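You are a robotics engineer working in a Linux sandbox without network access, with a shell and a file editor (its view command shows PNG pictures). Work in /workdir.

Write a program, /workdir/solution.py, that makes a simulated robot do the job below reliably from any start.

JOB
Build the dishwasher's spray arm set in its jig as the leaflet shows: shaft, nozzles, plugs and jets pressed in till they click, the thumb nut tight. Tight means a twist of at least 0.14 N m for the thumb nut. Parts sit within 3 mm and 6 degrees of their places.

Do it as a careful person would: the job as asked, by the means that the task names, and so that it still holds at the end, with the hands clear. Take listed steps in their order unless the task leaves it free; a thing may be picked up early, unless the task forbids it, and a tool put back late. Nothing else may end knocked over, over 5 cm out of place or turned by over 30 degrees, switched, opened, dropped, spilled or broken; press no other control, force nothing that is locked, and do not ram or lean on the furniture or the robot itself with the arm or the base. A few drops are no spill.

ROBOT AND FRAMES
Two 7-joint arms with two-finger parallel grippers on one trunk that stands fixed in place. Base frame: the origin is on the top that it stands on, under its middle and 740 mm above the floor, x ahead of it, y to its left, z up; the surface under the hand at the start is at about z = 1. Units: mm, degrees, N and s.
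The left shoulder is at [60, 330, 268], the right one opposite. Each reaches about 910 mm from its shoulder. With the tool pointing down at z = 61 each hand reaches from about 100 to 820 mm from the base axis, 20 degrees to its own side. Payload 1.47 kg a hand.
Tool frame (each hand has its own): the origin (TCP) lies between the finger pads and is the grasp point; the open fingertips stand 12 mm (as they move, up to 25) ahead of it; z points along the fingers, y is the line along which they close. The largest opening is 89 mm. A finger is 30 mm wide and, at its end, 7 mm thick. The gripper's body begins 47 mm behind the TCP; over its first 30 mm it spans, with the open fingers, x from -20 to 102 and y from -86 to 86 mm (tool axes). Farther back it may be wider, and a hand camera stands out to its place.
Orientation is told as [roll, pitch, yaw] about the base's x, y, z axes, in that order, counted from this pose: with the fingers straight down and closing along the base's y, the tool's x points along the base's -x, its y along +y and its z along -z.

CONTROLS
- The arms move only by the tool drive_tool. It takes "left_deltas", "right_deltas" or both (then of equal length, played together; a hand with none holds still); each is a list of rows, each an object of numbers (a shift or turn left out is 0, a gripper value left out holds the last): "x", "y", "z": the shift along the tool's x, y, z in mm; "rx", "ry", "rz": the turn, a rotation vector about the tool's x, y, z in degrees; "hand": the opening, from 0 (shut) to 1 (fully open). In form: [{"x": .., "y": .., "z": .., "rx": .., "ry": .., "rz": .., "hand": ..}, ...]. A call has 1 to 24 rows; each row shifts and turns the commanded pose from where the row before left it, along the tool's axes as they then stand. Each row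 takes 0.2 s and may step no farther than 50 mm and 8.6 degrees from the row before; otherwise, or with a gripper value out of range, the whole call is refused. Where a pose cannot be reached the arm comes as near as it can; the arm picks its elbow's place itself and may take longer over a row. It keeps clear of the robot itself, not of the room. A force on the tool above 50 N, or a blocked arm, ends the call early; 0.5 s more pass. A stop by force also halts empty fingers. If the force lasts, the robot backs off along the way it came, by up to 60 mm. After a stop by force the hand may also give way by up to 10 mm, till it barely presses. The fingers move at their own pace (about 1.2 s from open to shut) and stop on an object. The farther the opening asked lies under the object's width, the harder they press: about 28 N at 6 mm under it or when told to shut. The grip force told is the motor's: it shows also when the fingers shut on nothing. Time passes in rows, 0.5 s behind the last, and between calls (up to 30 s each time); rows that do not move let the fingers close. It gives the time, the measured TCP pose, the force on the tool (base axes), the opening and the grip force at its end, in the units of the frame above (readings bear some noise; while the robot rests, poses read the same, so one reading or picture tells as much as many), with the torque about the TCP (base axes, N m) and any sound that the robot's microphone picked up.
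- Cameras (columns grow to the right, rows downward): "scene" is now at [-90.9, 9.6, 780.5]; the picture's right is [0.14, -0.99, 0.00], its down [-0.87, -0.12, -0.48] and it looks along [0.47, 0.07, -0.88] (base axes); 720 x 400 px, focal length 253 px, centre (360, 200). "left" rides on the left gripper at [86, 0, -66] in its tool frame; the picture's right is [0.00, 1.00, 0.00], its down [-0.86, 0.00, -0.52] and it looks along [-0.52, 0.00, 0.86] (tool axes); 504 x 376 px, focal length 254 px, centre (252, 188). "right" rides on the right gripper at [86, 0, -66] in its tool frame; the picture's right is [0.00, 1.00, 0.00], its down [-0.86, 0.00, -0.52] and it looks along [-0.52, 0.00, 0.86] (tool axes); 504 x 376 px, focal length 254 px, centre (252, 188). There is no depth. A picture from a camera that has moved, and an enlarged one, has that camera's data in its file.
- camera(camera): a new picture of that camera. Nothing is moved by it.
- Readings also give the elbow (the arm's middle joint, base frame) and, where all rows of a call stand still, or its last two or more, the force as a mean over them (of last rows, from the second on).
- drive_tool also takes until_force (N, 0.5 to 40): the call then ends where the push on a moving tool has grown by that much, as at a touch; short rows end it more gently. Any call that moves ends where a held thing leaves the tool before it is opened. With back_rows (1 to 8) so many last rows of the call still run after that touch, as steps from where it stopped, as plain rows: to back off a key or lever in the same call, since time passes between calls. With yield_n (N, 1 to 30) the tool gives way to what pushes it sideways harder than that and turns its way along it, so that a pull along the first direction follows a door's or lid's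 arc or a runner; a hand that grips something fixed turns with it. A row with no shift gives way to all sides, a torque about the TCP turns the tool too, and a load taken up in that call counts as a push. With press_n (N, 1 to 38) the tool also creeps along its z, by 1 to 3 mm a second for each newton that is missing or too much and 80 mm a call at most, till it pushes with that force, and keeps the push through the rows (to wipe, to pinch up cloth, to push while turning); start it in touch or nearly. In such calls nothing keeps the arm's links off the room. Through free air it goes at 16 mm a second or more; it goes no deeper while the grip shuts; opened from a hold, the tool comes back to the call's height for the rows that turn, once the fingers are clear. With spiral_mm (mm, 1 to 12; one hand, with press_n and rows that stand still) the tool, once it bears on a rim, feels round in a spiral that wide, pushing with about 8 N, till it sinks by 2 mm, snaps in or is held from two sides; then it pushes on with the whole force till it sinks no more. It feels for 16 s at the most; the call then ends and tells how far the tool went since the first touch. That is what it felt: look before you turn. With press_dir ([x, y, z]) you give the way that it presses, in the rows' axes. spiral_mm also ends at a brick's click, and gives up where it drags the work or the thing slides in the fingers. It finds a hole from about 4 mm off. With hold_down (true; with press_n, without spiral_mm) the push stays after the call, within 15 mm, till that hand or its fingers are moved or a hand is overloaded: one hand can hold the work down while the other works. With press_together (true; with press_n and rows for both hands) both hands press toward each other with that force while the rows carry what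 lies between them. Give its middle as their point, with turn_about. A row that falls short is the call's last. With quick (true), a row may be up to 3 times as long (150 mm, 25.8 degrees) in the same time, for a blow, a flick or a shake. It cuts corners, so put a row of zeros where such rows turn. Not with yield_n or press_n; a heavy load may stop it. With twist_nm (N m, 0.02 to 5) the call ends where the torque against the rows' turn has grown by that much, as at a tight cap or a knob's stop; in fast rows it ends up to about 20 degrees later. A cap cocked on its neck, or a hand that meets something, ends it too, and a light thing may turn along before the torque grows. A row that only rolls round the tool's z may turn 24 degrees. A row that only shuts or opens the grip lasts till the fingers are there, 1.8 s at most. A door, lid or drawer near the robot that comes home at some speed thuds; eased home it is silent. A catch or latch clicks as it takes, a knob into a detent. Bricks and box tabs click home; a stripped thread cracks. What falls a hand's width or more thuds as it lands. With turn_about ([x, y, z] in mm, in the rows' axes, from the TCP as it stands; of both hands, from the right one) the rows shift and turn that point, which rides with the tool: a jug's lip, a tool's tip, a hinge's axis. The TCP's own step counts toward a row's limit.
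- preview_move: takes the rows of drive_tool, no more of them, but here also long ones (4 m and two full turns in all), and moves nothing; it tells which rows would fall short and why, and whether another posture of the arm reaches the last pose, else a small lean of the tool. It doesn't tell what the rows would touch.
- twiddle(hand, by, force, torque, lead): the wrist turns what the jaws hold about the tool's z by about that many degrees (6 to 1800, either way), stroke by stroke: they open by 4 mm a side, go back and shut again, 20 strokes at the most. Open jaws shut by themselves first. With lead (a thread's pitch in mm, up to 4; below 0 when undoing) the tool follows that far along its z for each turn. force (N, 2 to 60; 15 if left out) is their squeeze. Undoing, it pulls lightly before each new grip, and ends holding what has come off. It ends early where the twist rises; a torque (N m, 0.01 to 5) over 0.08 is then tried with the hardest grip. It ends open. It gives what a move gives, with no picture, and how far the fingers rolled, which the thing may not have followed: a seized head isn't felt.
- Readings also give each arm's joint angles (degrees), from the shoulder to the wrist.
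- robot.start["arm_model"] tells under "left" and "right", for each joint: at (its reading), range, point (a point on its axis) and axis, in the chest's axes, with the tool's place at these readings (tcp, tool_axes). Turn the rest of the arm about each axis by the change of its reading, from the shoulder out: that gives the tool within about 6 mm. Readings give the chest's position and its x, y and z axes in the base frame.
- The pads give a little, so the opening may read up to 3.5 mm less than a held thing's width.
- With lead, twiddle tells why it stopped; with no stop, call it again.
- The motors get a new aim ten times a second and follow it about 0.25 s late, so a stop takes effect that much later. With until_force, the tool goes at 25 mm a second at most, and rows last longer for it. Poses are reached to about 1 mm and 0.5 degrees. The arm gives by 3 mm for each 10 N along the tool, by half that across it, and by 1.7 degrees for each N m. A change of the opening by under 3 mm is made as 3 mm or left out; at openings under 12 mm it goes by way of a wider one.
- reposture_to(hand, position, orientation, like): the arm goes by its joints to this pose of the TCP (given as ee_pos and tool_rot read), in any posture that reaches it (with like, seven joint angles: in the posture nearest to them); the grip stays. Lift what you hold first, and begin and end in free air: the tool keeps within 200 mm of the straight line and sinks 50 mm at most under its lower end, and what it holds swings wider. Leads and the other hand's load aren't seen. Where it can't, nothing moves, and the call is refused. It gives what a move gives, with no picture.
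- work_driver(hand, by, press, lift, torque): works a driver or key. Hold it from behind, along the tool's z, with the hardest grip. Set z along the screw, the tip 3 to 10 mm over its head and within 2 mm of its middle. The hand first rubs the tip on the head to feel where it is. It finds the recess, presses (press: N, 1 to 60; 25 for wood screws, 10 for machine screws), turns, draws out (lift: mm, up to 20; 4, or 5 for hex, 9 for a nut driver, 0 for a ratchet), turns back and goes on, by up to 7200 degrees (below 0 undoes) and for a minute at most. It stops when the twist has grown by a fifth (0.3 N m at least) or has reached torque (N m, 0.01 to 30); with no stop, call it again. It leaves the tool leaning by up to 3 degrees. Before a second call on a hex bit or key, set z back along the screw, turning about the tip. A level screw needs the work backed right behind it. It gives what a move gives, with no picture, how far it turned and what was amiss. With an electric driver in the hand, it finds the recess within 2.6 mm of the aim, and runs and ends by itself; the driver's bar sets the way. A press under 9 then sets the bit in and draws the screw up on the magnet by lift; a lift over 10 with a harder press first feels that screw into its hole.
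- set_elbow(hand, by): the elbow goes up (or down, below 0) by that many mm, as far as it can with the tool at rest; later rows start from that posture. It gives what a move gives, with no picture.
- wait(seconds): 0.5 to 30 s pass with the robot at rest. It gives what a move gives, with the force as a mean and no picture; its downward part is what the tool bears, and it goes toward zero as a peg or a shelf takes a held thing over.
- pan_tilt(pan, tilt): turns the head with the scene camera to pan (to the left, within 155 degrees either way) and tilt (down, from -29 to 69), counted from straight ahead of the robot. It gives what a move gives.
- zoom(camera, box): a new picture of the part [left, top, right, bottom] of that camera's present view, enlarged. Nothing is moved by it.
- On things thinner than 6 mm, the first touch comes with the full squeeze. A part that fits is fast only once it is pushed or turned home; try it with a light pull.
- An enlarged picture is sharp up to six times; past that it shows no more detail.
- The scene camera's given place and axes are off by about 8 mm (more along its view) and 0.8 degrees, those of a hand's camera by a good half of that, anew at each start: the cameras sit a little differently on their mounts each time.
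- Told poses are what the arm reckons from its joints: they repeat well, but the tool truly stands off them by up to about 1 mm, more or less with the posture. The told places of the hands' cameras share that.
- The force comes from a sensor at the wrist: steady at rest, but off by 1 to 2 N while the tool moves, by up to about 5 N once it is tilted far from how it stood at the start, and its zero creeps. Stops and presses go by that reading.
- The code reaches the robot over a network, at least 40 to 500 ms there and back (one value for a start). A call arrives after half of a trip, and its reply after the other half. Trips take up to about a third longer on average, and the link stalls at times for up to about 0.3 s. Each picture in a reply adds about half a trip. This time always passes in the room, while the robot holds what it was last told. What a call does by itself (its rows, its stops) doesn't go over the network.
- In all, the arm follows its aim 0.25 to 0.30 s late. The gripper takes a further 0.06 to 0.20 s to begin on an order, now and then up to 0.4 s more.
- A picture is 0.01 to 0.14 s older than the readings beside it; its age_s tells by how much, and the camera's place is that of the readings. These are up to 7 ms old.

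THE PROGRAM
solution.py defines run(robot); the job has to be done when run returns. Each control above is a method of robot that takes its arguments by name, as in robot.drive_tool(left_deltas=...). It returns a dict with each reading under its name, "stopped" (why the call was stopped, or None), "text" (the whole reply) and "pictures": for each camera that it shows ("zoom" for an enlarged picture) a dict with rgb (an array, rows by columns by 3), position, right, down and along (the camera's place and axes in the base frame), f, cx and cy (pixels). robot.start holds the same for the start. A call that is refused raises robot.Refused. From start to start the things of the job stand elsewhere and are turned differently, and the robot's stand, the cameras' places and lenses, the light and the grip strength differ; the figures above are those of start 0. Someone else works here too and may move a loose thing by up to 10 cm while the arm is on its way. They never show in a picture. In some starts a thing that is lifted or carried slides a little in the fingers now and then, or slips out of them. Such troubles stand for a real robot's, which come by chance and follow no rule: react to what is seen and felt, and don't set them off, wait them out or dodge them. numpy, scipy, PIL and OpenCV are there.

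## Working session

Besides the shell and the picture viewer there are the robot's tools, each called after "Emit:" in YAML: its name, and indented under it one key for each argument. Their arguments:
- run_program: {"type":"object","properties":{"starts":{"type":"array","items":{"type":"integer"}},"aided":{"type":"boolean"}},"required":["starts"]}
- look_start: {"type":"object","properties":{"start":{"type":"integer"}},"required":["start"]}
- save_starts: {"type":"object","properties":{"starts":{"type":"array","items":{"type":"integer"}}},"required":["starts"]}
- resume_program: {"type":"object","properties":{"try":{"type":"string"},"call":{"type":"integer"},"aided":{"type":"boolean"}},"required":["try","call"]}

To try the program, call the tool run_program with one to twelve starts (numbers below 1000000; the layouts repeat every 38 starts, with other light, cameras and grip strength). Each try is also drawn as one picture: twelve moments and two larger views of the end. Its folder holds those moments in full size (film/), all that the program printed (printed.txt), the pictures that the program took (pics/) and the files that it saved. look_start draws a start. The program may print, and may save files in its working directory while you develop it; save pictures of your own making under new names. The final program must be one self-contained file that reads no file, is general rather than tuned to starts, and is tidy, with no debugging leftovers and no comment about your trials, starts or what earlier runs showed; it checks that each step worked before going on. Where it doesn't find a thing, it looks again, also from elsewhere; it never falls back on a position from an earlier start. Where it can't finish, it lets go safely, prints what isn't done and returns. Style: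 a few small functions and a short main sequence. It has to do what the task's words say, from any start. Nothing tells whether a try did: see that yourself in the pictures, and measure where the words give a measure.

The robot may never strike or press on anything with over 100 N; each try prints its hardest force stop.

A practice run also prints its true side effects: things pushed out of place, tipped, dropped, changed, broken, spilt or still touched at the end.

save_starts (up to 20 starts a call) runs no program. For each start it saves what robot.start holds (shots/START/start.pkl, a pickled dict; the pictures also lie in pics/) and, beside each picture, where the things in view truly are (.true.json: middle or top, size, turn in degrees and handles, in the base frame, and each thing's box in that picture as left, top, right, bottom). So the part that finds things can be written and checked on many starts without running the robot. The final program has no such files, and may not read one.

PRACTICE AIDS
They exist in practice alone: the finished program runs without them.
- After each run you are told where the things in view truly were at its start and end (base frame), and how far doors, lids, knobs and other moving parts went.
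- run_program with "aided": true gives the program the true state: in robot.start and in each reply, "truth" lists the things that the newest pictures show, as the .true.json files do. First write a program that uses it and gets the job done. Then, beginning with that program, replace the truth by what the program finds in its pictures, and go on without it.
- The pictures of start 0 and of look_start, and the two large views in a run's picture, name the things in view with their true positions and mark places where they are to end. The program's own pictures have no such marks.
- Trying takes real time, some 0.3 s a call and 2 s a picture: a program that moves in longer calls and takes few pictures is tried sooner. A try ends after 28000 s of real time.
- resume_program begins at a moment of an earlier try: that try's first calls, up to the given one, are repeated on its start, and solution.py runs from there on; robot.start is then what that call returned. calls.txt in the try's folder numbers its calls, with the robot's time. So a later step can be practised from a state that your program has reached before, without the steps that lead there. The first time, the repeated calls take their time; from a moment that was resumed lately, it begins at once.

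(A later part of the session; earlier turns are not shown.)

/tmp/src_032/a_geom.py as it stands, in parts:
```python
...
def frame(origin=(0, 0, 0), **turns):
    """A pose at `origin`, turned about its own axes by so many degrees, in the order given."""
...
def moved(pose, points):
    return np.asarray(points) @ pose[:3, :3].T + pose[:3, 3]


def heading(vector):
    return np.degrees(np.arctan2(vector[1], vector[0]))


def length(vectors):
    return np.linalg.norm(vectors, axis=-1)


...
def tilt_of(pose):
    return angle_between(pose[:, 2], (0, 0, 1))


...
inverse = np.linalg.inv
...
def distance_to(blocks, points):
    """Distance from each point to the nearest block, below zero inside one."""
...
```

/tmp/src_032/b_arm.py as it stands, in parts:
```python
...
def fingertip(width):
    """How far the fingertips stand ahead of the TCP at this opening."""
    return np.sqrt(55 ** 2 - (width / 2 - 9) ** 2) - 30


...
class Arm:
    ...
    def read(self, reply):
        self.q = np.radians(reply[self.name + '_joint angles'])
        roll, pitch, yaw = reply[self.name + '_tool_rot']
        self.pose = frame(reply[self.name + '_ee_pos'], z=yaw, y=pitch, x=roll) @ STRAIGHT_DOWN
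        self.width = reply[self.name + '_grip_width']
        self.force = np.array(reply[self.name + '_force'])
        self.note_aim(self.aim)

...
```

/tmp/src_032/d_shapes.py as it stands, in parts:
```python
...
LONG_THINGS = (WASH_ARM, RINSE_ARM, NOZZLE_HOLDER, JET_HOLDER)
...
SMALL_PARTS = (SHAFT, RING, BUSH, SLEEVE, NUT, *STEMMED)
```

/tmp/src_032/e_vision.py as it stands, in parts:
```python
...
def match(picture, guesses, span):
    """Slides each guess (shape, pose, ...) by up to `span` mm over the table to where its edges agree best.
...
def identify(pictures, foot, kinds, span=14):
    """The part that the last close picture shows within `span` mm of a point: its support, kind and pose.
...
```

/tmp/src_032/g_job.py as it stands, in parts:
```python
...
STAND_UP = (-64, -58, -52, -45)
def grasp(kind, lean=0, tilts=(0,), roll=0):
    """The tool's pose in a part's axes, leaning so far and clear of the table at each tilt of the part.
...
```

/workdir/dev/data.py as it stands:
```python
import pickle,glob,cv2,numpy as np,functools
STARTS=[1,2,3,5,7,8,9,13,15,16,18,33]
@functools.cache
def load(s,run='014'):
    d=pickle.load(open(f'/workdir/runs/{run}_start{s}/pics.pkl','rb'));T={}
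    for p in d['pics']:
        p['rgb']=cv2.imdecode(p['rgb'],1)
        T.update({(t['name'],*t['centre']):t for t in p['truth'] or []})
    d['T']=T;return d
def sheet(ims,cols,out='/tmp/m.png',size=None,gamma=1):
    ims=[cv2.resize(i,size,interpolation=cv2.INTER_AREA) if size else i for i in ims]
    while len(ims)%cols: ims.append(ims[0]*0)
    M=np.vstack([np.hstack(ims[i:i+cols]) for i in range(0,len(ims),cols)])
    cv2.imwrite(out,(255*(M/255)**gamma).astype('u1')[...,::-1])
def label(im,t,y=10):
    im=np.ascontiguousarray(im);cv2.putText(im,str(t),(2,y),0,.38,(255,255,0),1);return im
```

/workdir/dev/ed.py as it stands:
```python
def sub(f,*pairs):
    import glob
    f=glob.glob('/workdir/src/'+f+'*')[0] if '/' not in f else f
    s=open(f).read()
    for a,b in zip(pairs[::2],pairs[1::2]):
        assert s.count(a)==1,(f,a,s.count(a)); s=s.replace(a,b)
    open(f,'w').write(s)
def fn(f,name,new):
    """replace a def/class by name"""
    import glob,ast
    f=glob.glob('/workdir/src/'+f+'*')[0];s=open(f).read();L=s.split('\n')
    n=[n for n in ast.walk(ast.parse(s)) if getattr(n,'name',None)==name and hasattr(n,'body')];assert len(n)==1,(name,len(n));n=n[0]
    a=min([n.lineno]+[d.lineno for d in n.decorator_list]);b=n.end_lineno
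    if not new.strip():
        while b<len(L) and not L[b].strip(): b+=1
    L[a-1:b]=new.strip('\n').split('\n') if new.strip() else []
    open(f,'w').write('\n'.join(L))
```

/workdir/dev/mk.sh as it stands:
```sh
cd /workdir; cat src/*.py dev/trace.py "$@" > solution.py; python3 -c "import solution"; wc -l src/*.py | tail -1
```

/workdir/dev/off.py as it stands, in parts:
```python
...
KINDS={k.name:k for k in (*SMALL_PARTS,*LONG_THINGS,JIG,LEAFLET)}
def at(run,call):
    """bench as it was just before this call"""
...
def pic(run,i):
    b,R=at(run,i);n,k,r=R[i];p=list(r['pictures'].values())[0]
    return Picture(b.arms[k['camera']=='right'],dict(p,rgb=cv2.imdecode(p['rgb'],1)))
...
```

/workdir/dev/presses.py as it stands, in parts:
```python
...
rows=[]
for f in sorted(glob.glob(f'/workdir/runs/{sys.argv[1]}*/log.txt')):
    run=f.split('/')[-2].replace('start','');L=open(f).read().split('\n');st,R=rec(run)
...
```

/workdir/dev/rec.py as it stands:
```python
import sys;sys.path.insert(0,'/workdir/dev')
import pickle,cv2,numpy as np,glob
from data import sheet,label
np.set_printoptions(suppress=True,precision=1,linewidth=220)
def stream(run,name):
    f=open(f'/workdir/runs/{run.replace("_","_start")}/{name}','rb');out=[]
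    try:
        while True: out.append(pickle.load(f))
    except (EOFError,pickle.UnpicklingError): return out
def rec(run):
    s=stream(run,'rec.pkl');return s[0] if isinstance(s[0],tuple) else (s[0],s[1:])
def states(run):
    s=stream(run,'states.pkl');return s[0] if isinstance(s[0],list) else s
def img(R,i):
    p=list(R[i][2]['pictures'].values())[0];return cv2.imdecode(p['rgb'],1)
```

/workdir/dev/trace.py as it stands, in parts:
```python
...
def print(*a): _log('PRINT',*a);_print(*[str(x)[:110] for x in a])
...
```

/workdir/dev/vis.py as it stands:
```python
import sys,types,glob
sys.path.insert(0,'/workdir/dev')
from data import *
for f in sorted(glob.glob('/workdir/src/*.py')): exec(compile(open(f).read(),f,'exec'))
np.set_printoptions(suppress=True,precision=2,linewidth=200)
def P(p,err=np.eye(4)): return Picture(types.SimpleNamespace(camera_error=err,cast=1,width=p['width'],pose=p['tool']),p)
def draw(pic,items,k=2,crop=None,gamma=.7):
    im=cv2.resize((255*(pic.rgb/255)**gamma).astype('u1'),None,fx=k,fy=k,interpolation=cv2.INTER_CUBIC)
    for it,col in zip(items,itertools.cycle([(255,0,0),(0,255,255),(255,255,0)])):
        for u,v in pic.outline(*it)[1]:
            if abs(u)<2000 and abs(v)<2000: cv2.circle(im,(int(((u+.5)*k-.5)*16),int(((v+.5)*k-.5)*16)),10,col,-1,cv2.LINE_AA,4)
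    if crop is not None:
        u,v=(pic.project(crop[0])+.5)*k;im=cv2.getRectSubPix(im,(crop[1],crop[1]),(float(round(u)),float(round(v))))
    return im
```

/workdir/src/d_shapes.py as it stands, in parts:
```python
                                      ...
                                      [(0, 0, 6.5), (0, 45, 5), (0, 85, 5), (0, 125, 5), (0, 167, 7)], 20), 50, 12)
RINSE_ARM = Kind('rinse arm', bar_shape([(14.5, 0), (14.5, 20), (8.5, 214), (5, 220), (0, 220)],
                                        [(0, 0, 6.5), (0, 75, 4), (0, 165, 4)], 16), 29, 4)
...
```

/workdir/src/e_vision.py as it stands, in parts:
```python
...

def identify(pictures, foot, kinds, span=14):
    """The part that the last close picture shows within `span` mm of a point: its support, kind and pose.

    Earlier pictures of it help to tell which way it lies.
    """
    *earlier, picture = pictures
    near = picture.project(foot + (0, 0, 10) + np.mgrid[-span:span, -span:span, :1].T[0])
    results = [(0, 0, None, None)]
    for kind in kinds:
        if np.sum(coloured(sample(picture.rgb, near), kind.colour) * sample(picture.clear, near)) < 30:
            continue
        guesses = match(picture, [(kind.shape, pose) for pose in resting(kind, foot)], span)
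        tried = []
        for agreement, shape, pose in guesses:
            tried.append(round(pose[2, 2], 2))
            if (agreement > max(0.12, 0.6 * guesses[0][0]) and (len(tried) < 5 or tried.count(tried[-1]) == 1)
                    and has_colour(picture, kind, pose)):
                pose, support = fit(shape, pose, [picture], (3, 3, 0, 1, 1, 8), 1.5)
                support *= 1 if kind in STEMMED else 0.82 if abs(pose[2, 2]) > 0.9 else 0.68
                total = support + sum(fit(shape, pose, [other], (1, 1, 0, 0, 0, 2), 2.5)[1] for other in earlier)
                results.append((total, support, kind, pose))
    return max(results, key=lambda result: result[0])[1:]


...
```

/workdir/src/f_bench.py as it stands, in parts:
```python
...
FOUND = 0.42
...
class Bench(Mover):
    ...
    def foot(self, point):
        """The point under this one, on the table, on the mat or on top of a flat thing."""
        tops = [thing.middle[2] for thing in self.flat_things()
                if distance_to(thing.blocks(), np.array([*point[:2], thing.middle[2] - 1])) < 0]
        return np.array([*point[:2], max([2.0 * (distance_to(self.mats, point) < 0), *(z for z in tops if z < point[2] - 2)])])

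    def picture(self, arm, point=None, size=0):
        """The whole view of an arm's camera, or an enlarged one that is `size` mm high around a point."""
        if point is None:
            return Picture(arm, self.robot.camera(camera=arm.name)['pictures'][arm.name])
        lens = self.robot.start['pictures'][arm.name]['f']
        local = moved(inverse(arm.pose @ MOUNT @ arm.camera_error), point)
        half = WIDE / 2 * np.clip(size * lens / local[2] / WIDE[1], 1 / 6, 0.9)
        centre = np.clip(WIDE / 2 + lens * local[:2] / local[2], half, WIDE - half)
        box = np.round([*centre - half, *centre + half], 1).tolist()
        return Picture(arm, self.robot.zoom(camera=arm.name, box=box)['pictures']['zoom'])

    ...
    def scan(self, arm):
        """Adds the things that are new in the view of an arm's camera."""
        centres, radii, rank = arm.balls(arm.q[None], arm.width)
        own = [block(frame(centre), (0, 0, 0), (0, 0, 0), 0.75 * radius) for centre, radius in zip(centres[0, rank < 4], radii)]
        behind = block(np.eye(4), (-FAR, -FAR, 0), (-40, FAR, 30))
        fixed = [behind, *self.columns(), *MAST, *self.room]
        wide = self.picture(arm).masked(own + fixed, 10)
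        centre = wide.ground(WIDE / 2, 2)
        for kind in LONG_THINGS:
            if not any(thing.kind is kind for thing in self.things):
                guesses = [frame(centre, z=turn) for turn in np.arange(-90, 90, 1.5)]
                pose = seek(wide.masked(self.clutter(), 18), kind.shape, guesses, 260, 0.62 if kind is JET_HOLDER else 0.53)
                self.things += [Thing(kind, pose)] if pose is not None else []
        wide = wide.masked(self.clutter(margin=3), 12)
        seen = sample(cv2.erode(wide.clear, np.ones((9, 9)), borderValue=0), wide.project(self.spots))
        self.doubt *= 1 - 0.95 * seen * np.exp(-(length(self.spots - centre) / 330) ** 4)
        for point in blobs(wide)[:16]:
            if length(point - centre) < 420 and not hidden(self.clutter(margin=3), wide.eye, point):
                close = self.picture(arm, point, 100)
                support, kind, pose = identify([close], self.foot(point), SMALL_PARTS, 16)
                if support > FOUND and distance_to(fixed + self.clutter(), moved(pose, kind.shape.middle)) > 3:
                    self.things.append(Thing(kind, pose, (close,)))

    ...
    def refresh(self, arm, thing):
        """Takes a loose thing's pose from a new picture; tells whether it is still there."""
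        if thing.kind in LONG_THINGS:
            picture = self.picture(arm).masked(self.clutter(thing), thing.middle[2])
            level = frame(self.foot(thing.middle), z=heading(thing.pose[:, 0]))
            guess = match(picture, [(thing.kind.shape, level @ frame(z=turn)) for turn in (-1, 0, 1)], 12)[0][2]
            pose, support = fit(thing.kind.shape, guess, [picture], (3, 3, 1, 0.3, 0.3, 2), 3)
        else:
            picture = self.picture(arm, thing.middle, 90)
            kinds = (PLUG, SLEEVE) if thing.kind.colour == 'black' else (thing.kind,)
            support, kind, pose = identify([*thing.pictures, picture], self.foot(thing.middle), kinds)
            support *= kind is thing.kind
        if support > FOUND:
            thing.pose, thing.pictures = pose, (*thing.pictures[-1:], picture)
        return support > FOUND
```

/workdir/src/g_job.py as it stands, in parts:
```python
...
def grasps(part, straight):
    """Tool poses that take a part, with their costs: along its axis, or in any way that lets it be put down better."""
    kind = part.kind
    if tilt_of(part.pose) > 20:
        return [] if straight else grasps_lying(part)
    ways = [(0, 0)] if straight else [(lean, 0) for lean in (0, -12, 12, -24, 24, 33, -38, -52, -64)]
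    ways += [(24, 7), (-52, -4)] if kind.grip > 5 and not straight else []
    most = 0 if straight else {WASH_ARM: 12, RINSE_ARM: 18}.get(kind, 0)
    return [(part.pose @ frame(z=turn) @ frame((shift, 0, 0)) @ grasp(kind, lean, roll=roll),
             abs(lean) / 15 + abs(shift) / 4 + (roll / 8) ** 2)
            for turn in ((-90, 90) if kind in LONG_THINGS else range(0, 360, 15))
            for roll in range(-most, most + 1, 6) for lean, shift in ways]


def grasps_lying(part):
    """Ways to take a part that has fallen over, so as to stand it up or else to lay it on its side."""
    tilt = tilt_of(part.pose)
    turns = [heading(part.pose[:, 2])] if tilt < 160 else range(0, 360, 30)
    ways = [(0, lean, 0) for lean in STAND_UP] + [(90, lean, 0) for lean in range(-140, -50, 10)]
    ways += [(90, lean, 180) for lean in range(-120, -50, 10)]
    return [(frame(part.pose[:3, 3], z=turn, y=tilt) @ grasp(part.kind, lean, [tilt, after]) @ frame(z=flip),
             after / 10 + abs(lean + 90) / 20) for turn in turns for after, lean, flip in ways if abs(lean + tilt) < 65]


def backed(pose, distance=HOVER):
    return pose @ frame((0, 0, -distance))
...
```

View /tmp/m.png

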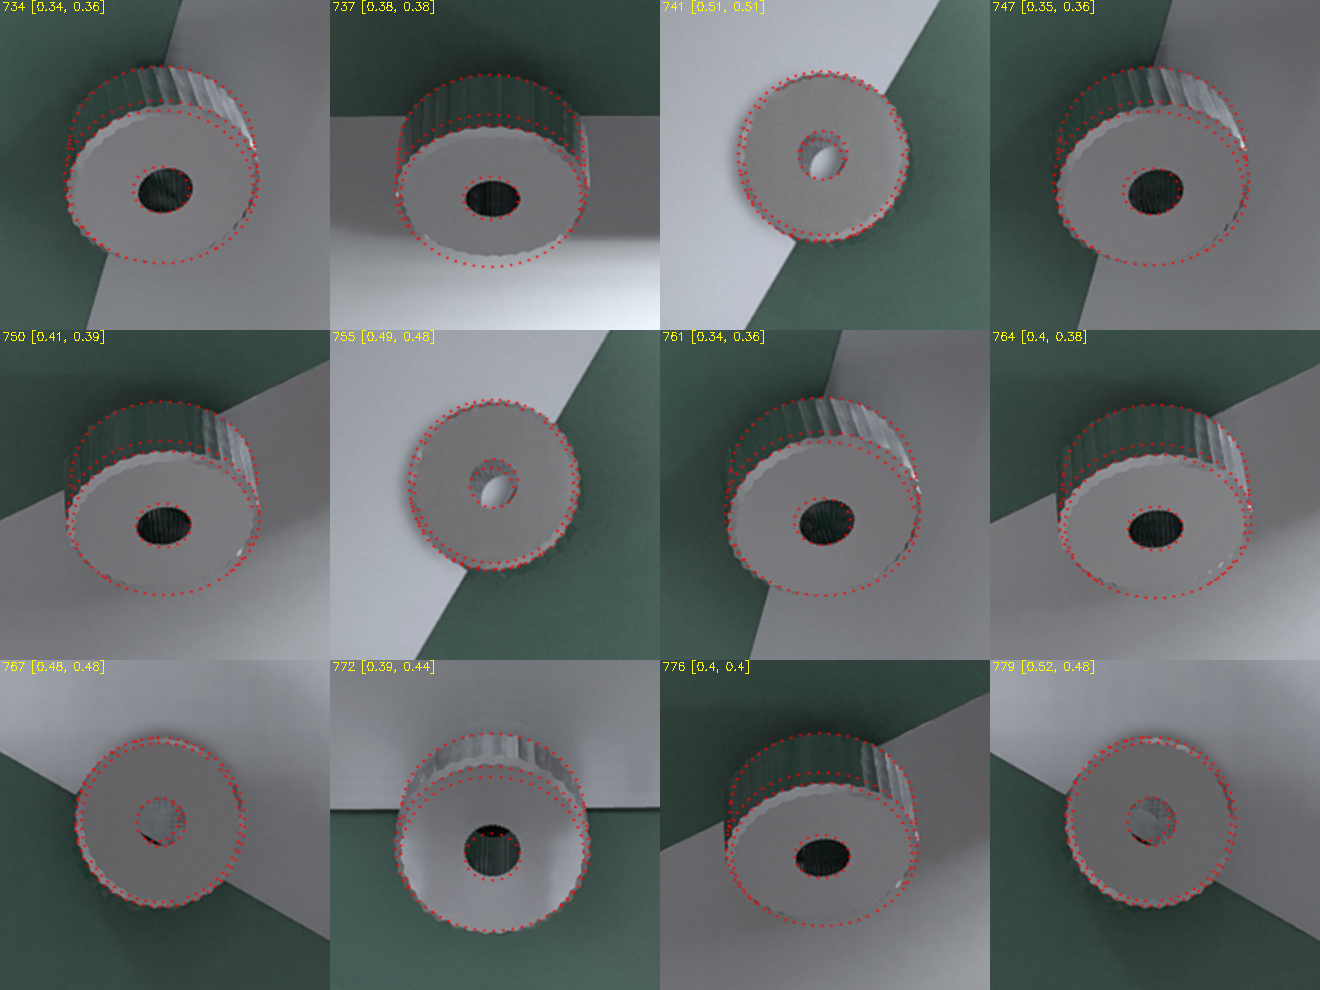

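```bash
cd /workdir && cat > /tmp/c7.py <<'E'
exec(open('dev/off.py').read())
import json,os
seen={}
for f in glob.glob('shots/*/pics/*.true.json'):
    d=json.load(open(f));d=d if isinstance(d,list) else d.get('things',d)
    for t in d:
        if t.get('tilt',0)>=3 and 'leaflet' not in t['name']: seen[(int(f.split('/')[1]),t['name'],tuple(t['centre']))]=t['tilt']
for k in sorted(seen): print(k,seen[k])
for kind in SMALL_PARTS[1:]:
    side=kind.shape.side;zs=side[side[:,0]>side[:,0].max()-.1,1];line=np.array([(0,0,z) for z in np.arange(zs.min(),zs.max(),.1)])
    for tilt in kind.rests[1:]:
        ways = [(0, lean, 0) for lean in STAND_UP] + [(90, lean, 0) for lean in range(-140, -50, 10)];o=[]
        for after,lean,flip in ways:
            if abs(lean+tilt)<65:
                p=moved(inverse(grasp(kind,lean,[tilt,after])),line);back=fingertip(kind.width)-p[:,2]
                ins=(back>0)&(np.abs(p[:,0])<np.minimum(15,10+back))
                o.append(f'{after}/{lean}:{ins.sum()/10:.0f},{back[ins].max(initial=0):.0f}')
        print(kind.name,tilt,*o)
E
python3 /tmp/c7.py
```

```text
(1, 'wash nozzle', (441.0, 676.0, 11.0)) 129
(2, 'flush plug', (297.0, 619.0, 13.0)) 180
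(2, 'rinse jet', (191.0, -44.0, 7.0)) 90
(2, 'wash nozzle', (348.0, 794.0, 8.0)) 90
(3, 'seal ring', (204.0, -248.0, 5.0)) 5
(3, 'wash nozzle', (248.0, 157.0, 10.0)) 90
(5, 'seal ring', (549.0, -376.0, 5.0)) 6
(5, 'wash nozzle', (579.0, 287.0, 11.0)) 180
(6, 'bearing bush', (203.0, -75.0, 6.0)) 6
(7, 'wash nozzle', (469.0, 166.0, 10.0)) 90
(8, 'flush plug', (475.0, 330.0, 12.0)) 90
(9, 'rinse jet', (529.0, -292.0, 7.0)) 90
(13, 'bearing bush', (416.0, -406.0, 7.0)) 8
(13, 'wash nozzle', (511.0, 345.0, 8.0)) 90
(14, 'arm shaft', (563.0, -345.0, 63.0)) 5
(14, 'seal ring', (198.0, -177.0, 5.0)) 4
(15, 'flush plug', (344.0, 334.0, 13.0)) 180
(15, 'wash nozzle', (400.0, 491.0, 10.0)) 90
(17, 'spacer sleeve', (157.0, 43.0, 14.0)) 9
(18, 'flush plug', (172.0, 393.0, 11.0)) 180
(24, 'rinse jet', (426.0, -400.0, 7.0)) 67
(27, 'bearing bush', (209.0, -141.0, 7.0)) 8
(27, 'flush plug', (426.0, 247.0, 13.0)) 180
(32, 'bearing bush', (203.0, 285.0, 6.0)) 6
(36, 'wash arm', (203.0, 379.0, 12.0)) 4
seal ring 90 0/-64:3,1 0/-58:2,1 0/-52:1,1 0/-45:1,1 90/-140:7,8 90/-130:7,8 90/-120:7,7 90/-110:7,6 90/-100:7,6 90/-90:7,5 90/-80:7,6 90/-70:7,6 90/-60:7,7
bush 90 0/-64:5,2 0/-58:4,2 0/-52:2,1 0/-45:1,1 90/-140:9,7 90/-130:9,7 90/-120:9,7 90/-110:9,7 90/-100:9,6 90/-90:9,5 90/-80:9,6 90/-70:9,7 90/-60:9,7
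sleeve 90 0/-64:19,8 0/-58:16,9 0/-52:15,9 0/-45:14,10 90/-140:14,11 90/-130:16,10 90/-120:20,10 90/-110:23,9 90/-100:24,7 90/-90:24,5 90/-80:24,7 90/-70:24,9 90/-60:21,11
thumb nut 90 0/-64:11,5 0/-58:10,5 0/-52:10,6 0/-45:9,7 90/-140:10,7 90/-130:11,7 90/-120:11,6 90/-110:11,6 90/-100:11,6 90/-90:11,5 90/-80:11,6 90/-70:11,8 90/-60:11,9
thumb nut 180 90/-140:6,4 90/-130:6,4 90/-120:7,4
plug 60 0/-64:12,7 0/-58:12,7 0/-52:12,8 0/-45:12,8 90/-120:12,7 90/-110:12,6 90/-100:12,6 90/-90:12,5 90/-80:12,6 90/-70:12,7 90/-60:12,6
plug 90 0/-64:12,6 0/-58:12,6 0/-52:10,6 0/-45:8,6 90/-140:10,8 90/-130:12,8 90/-120:12,8 90/-110:12,7 90/-100:12,6 90/-90:12,5 90/-80:12,6 90/-70:12,7 90/-60:12,6
plug 180 90/-140:5,3 90/-130:5,3 90/-120:7,3
nozzle 65 0/-64:11,6 0/-58:11,7 0/-52:11,8 0/-45:11,8 90/-120:10,5 90/-110:11,4 90/-100:11,4 90/-90:11,4 90/-80:11,6 90/-70:11,5 90/-60:9,4
nozzle 90 0/-64:9,4 0/-58:7,4 0/-52:6,4 0/-45:6,4 90/-140:7,6 90/-130:8,5 90/-120:10,5 90/-110:11,5 90/-100:11,6 90/-90:11,5 90/-80:11,6 90/-70:11,5 90/-60:9,4
nozzle 129 90/-140:7,6 90/-130:8,5 90/-120:10,5 90/-110:11,5 90/-100:11,4 90/-90:11,2 90/-80:11,3 90/-70:11,4
nozzle 180 90/-140:2,2 90/-130:2,1 90/-120:3,1
jet 65 0/-64:9,6 0/-58:9,6 0/-52:9,7 0/-45:9,6 90/-120:9,4 90/-110:9,3 90/-100:9,3 90/-90:9,3 90/-80:9,4 90/-70:9,4 90/-60:6,3
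jet 90 0/-64:5,2 0/-58:4,2 0/-52:4,2 0/-45:4,3 90/-140:6,5 90/-130:6,4 90/-120:8,4 90/-110:9,4 90/-100:9,5 90/-90:9,5 90/-80:9,4 90/-70:9,4 90/-60:6,3
jet 129 90/-140:6,5 90/-130:6,4 90/-120:8,4 90/-110:9,4 90/-100:9,3 90/-90:9,2 90/-80:9,2 90/-70:8,3
jet 180 90/-140:1,0 90/-130:0,0 90/-120:0,0
```

```bash
cd /workdir && cat > /tmp/e.py <<'E'
exec(open('dev/ed.py').read())
sub('e_','def identify(pictures, foot, kinds, span=14):','def identify(pictures, foot, kinds, span=14, lean=(1, 1)):',
 "    Earlier pictures of it help to tell which way it lies.\n","    Earlier pictures of it help to tell which way it lies; `lean` is how freely it may lean about x and y.\n",
 "(3, 3, 0, 1, 1, 8), 1.5)","(3, 3, 0, *lean, 8), 1.5)")
sub('f_','''    def picture(self, arm, point=None, size=0):''','''    def lean(self, point):
        """How freely a part at this point may lean about x and y: more so on the border of a mat."""
        across = np.array([(0, 14, 0), (14, 0, 0)])
        return 1 + 5 * (distance_to(self.mats, point + across) * distance_to(self.mats, point - across) < 0)

    def picture(self, arm, point=None, size=0):''',
 "self.foot(point), SMALL_PARTS, 16)","self.foot(point), SMALL_PARTS, 16, self.lean(point))",
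 "self.foot(thing.middle), kinds)","self.foot(thing.middle), kinds, 14, self.lean(thing.middle))",
'''        if support > FOUND:
            thing.pose, thing.pictures = pose, (*thing.pictures[-1:], picture)
        return support > FOUND
''','''        there = support > FOUND - min(0.1, 0.02 * self.whim)
        if there:
            thing.pose, thing.pictures = pose, (*thing.pictures[-1:], picture)
        return there
''')
fn('g_','grasps_lying','''
def grasps_lying(part):
    """Ways to take a part that has fallen over, so as to stand it up or else to lay it on its side."""
    tilt = tilt_of(part.pose)
    on_head = tilt > 160
    turns = range(0, 360, 30) if on_head else [heading(part.pose[:, 2])]
    ways = [(0, lean, 0) for lean in STAND_UP] + [(90, lean, 0) for lean in range(-140, -50, 10)]
    ways += [(90, lean, 180) for lean in range(-120, -50, 10)]
    return [(frame(part.pose[:3, 3], z=turn, y=tilt) @ grasp(part.kind, lean, [tilt] if on_head else [tilt, after]) @ frame(z=flip),
             after / 10 + abs(lean + 90) / 20) for turn in turns for after, lean, flip in ways if abs(lean + tilt) < 65]
''')
E
python3 /tmp/e.py; cat > /tmp/c8.py <<'E'
exec(open('dev/off.py').read())
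import os,re
for d in sorted(glob.glob('runs/0[23]*_start*')):
    run=os.path.basename(d).replace('start','')
    if run[:3] not in('025','029','031','032') or run=='029_5': continue
    st,R=rec(run);cnt=0
    for l in open(d+'/log.txt'):
        m=re.match(r'\s*(\d+) .*refresh (\w+) (\w+) ([a-z ]+)\[([^]]*)\]',l)
        if not m or KINDS[m[4]] in LONG_THINGS: continue
        i=int(m[1])-1;pt=np.array(m[5].split(),float);b,_=at(run,i)
        if b.lean(pt).max()<2 or cnt>5: continue
        cnt+=1;p=pic(run,i);k=KINDS[m[4]]
        T=min(R[i][2]['truth'] or [dict(centre=[0,0,0])],key=lambda t:length(np.array(t['centre'][:2])-pt[:2]));o=[]
        for lean in((1,1),b.lean(pt)):
            s,_,pose=identify([p],b.foot(pt),[k],14,lean);o.append(f'{s:.2f} t{tilt_of(pose):.0f}' if s else '-')
        print(run,i,k.name,'true',T.get('tilt',0),'|',*o,flush=True)
E
time python3 /tmp/c8.py | awk '{printf "%-58s%s", $0, (NR%3? "":"\n")}'
```

```text
025_0 96 seal ring true 0 | 0.64 t1 0.66 t3               025_0 193 plug true 0 | 0.71 t0 0.72 t1                   025_0 505 jet true 0 | 0.77 t0 0.78 t0                    
025_18 358 nozzle true 0 | 0.68 t1 0.68 t1                025_18 443 nozzle true 0 | 0.70 t0 0.70 t0                025_18 462 nozzle true 0 | 0.76 t0 0.76 t0                
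025_2 96 seal ring true 0 | 0.68 t1 0.67 t2               025_2 254 nozzle true 0 | 0.63 t0 0.63 t0                 025_2 314 nozzle true 0 | 0.71 t0 0.71 t0                 
025_2 533 bush true 0 | 0.70 t0 0.70 t0                   025_21 208 nozzle true 0 | 0.72 t1 0.73 t1                025_30 300 nozzle true 0 | 0.74 t0 0.74 t0                
025_30 356 nozzle true 0 | 0.79 t0 0.79 t1                025_30 490 jet true 0 | 0.64 t0 0.59 t2                   025_35 200 plug true 0 | 0.79 t0 0.79 t0                  
025_6 124 bush true 6 | 0.61 t2 0.66 t4                   025_6 319 nozzle true 0 | 0.72 t0 0.72 t0                 025_6 476 jet true 0 | 0.63 t0 0.64 t1                    
025_6 514 jet true 0 | 0.73 t0 0.72 t0                    025_7 427 jet true 0 | 0.72 t0 0.73 t1                    025_7 431 jet true 0 | 0.70 t0 0.70 t0                    
025_7 509 jet true 0 | 0.79 t0 0.78 t1                    025_8 101 seal ring true 0 | 0.67 t1 0.67 t2              025_9 366 nozzle true 0 | 0.75 t0 0.75 t1                 
025_9 387 nozzle true 0 | 0.77 t0 0.77 t0                 029_1 235 plug true 0 | 0.67 t0 0.67 t0                   029_13 268 nozzle true 0 | 0.76 t0 0.76 t0                
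029_13 296 nozzle true 0 | 0.69 t0 0.69 t0                029_13 428 nozzle true 0 | 0.72 t0 0.72 t0                029_13 584 jet true 8 | 0.78 t0 0.78 t0                   
029_15 354 nozzle true 0 | 0.80 t0 0.80 t0                029_15 410 nozzle true 90 | 0.70 t90 0.70 t91             029_22 202 bush true 5 | 0.64 t2 0.69 t4                  
029_22 355 nozzle true 0 | 0.81 t0 0.81 t0                029_22 418 nozzle true 0 | 0.75 t0 0.76 t1                029_22 446 nozzle true 0 | 0.77 t0 0.77 t0                
029_24 256 nozzle true 0 | 0.68 t0 0.68 t0                029_24 283 nozzle true 0 | 0.74 t0 0.74 t0                029_24 338 nozzle true 0 | 0.79 t0 0.79 t0                
029_24 366 nozzle true 0 | 0.80 t0 0.80 t0                029_24 497 jet true 0 | 0.75 t0 0.69 t4                   029_24 553 jet true 0 | 0.75 t0 0.75 t1                   
029_29 411 nozzle true 0 | 0.78 t0 0.78 t1                029_29 523 jet true 0 | 0.77 t0 0.77 t1                   029_29 551 jet true 0 | 0.78 t0 0.78 t1                   
029_31 230 plug true 0 | 0.70 t0 0.70 t0                  029_31 258 nozzle true 0 | 0.79 t0 0.79 t0                029_31 385 nozzle true 0 | 0.72 t0 0.73 t0                
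029_31 389 nozzle true 0 | 0.80 t1 0.80 t1                029_31 393 nozzle true 0 | 0.81 t0 0.81 t0                029_31 521 jet true 0 | 0.77 t0 0.77 t1                   
029_32 152 bush true 6 | 0.60 t2 0.70 t5                  029_32 331 nozzle true 0 | 0.78 t1 0.78 t1                029_32 386 nozzle true 90 | - -                           
029_32 389 nozzle true 90 | - -                           029_32 456 nozzle true 90 | 0.68 t90 0.67 t90             029_32 609 jet true 0 | 0.77 t0 0.76 t0                   
029_34 256 nozzle true 0 | 0.77 t0 0.77 t0                029_34 348 nozzle true 0 | 0.77 t0 0.77 t1                029_34 377 nozzle true 0 | - -                            
029_34 380 nozzle true 0 | - -                            029_34 514 jet true 0 | 0.77 t0 0.77 t0                   029_34 688 thumb nut true 0 | 0.56 t1 0.56 t1             
029_4 642 jet true 0 | 0.75 t0 0.74 t1                    029_9 524 nozzle true 0 | 0.75 t0 0.76 t1                 029_9 553 nozzle true 0 | 0.76 t0 0.76 t1                 
029_9 637 jet true 2 | 0.74 t0 0.74 t1                    031_1 199 plug true 0 | 0.69 t0 0.68 t1                   031_1 457 sleeve true 0 | 0.66 t1 0.66 t1                 
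031_1 529 jet true 0 | 0.70 t0 0.70 t0                    031_10 105 seal ring true 0 | 0.71 t1 0.71 t0             031_10 199 plug true 0 | 0.83 t0 0.82 t0                  
031_10 384 nozzle true 0 | 0.77 t0 0.77 t0                031_10 533 jet true 0 | 0.73 t0 0.74 t1                   031_11 337 plug true 0 | 0.42 t180 0.40 t177              
031_11 341 plug true 0 | 0.35 t0 0.40 t5                  031_11 356 plug true 0 | 0.15 t60 0.15 t60                031_11 360 plug true 0 | 0.15 t60 0.13 t60                
031_11 489 plug true 0 | 0.39 t180 0.39 t178              031_11 493 plug true 0 | 0.27 t180 0.26 t178              031_12 545 jet true 0 | 0.73 t0 0.73 t1                   
031_15 322 nozzle true 0 | 0.80 t0 0.80 t0                031_15 377 nozzle true 90 | 0.74 t90 0.75 t90             031_16 117 bush true 0 | 0.69 t1 0.69 t2                  
031_16 337 nozzle true 0 | 0.73 t0 0.73 t0                031_16 562 bush true 0 | 0.67 t0 0.67 t1                  031_17 204 plug true 0 | 0.71 t0 0.71 t0                  
031_17 429 sleeve true 9 | 0.45 t1 0.61 t8                031_17 471 jet true 0 | 0.80 t0 0.79 t1                   031_19 358 nozzle true 0 | 0.82 t0 0.82 t0                
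031_20 380 nozzle true 0 | 0.78 t0 0.79 t1                031_20 585 bush true 0 | 0.71 t0 0.72 t0                  031_3 98 seal ring true 5 | 0.65 t2 0.66 t3               
031_3 189 plug true 0 | 0.79 t0 0.78 t1                   031_3 323 nozzle true 0 | 0.80 t0 0.80 t1                 031_5 92 seal ring true 6 | 0.52 t1 0.60 t6               
031_5 159 plug true 0 | 0.72 t0 0.72 t1                   031_5 362 nozzle true 0 | 0.78 t0 0.78 t0                 031_5 367 nozzle true 0 | 0.58 t0 0.60 t1                 
031_5 372 nozzle true 0 | 0.81 t0 0.81 t0                 031_5 624 jet true 0 | 0.76 t0 0.76 t0                    032_11 377 nozzle true 0 | 0.68 t0 0.68 t0                
032_14 426 nozzle true 0 | 0.80 t0 0.80 t0                032_23 394 nozzle true 0 | 0.77 t0 0.77 t0                032_23 588 bush true 0 | 0.76 t0 0.77 t0                  
032_25 198 plug true 0 | 0.76 t0 0.76 t1                  032_25 356 nozzle true 0 | 0.76 t0 0.76 t0                032_25 542 jet true 0 | 0.77 t0 0.77 t0                   
032_26 332 nozzle true 0 | 0.77 t0 0.77 t1                032_26 360 nozzle true 0 | 0.75 t0 0.75 t0                032_26 623 thumb nut true 0 | 0.58 t0 0.57 t1             
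032_28 290 nozzle true 0 | 0.73 t0 0.73 t0                032_28 618 bush true 9 | 0.42 t0 0.53 t9                  032_28 621 bush true 9 | 0.46 t1 0.69 t8                  
032_28 625 bush true 9 | 0.43 t0 0.55 t8                  032_33 134 bush true 0 | 0.69 t0 0.69 t0                  032_33 355 nozzle true 0 | 0.80 t0 0.80 t0                
032_33 397 nozzle true 0 | 0.82 t0 0.82 t0                032_33 424 sleeve true 0 | 0.65 t1 0.65 t1                032_33 510 jet true 0 | 0.76 t0 0.76 t1                   
032_36 241 plug true 0 | 0.76 t0 0.76 t0                  032_37 555 jet true 0 | 0.80 t0 0.80 t0                   032_37 589 jet true 180 | 0.61 t180 0.61 t180             
032_37 608 jet true 180 | 0.54 t180 0.53 t179             032_37 622 jet true 180 | 0.52 t180 0.52 t180             032_37 635 jet true 180 | 0.69 t180 0.71 t179             
032_37 734 thumb nut true 11 | 0.34 t1 0.53 t9            032_44 150 bush true 6 | 0.62 t2 0.68 t4                  032_44 428 nozzle true 0 | 0.76 t0 0.76 t1                
032_44 569 jet true 0 | 0.78 t0 0.78 t1                   032_44 596 jet true 0 | 0.81 t0 0.80 t1                   032_51 252 nozzle true 0 | 0.75 t0 0.75 t0                
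032_51 284 nozzle true 0 | 0.71 t0 0.72 t1                032_51 561 jet true 0 | 0.75 t0 0.75 t0                   032_56 403 nozzle true 0 | 0.75 t0 0.75 t1                
032_56 430 nozzle true 0 | 0.77 t0 0.77 t1                032_56 461 nozzle true 0 | 0.78 t0 0.79 t0                
real	1m2.426s
user	0m59.966s
sys	0m2.559s
```

```bash
cd /workdir && cat > dev/seated.py <<'E'
import sys;sys.path.insert(0,'/workdir/dev')
from rec import *
import os
SEATS=[('shaft',0,76),('seal ring',0,38),('bush',0,47),('wash arm',0,62),*[('plug',y,75) for y in(-167,167)],*[('wash nozzle',y,75) for y in(-125,-85,-45,45,85,125)],('sleeve',0,84),('rinse arm',0,104),*[('rinse jet',y,115) for y in(-165,-75,75,165)],('bush',0,117),('nut',0,132)]
for d in sorted(glob.glob(f'/workdir/runs/{sys.argv[1]}_start*')):
    run=os.path.basename(d).replace('start','');st,R=rec(run)
    T=[t for _,_,r in R if isinstance(r,dict) for t in r.get('truth') or []]
    j=np.array([t for t in T if 'jig' in t['name']][-1]['centre'])*(1,1,0);bad=[];wz=wt=0
    for n,y,z in SEATS:
        c=[t for t in T if n in t['name'] and np.linalg.norm(t['centre']-j-(0,y,z))<12]
        if not c: bad.append((n,y,'unseen'));continue
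        e=c[-1]['centre']-j-(0,y,z);wz=max(wz,abs(e[2]));wt=max(wt,c[-1].get('tilt',0))
        if abs(e[2])>1 or c[-1].get('tilt',0)>2: bad.append((n,y,e,c[-1].get('tilt')))
    print(run,'worst dz',wz,'tilt',wt,bad)
E
python3 dev/seated.py 032; sh dev/mk.sh; rm -rf /tmp/src_033; cp -r src /tmp/src_033
```

```text
032_11 worst dz 0 tilt 2 [('nut', 0, 'unseen')]
032_14 worst dz 0 tilt 1 []
032_23 worst dz 1.0 tilt 1 [('nut', 0, 'unseen')]
032_25 worst dz 0 tilt 1 [('nut', 0, 'unseen')]
032_26 worst dz 0 tilt 3 [('wash nozzle', -85, array([-1.,  1.,  0.]), 3), ('rinse jet', -165, 'unseen'), ('rinse jet', -75, 'unseen'), ('rinse jet', 165, 'unseen'), ('nut', 0, 'unseen')]
032_28 worst dz 0 tilt 2 []
032_33 worst dz 1.0 tilt 2 []
032_36 worst dz 0 tilt 4 [('wash nozzle', -85, array([-1., -1.,  0.]), 4)]
032_37 worst dz 0 tilt 1 [('nut', 0, 'unseen')]
 1587 total
Traceback (most recent call last):
  File "/workdir/dev/seated.py", line 8, in <module>
    j=np.array([t for t in T if 'jig' in t['name']][-1]['centre'])*(1,1,0);bad=[];wz=wt=0
               ~~~~~~~~~~~~~~~~~~~~~~~~~~~~~~~~~~~~^^^^
IndexError: list index out of range
```

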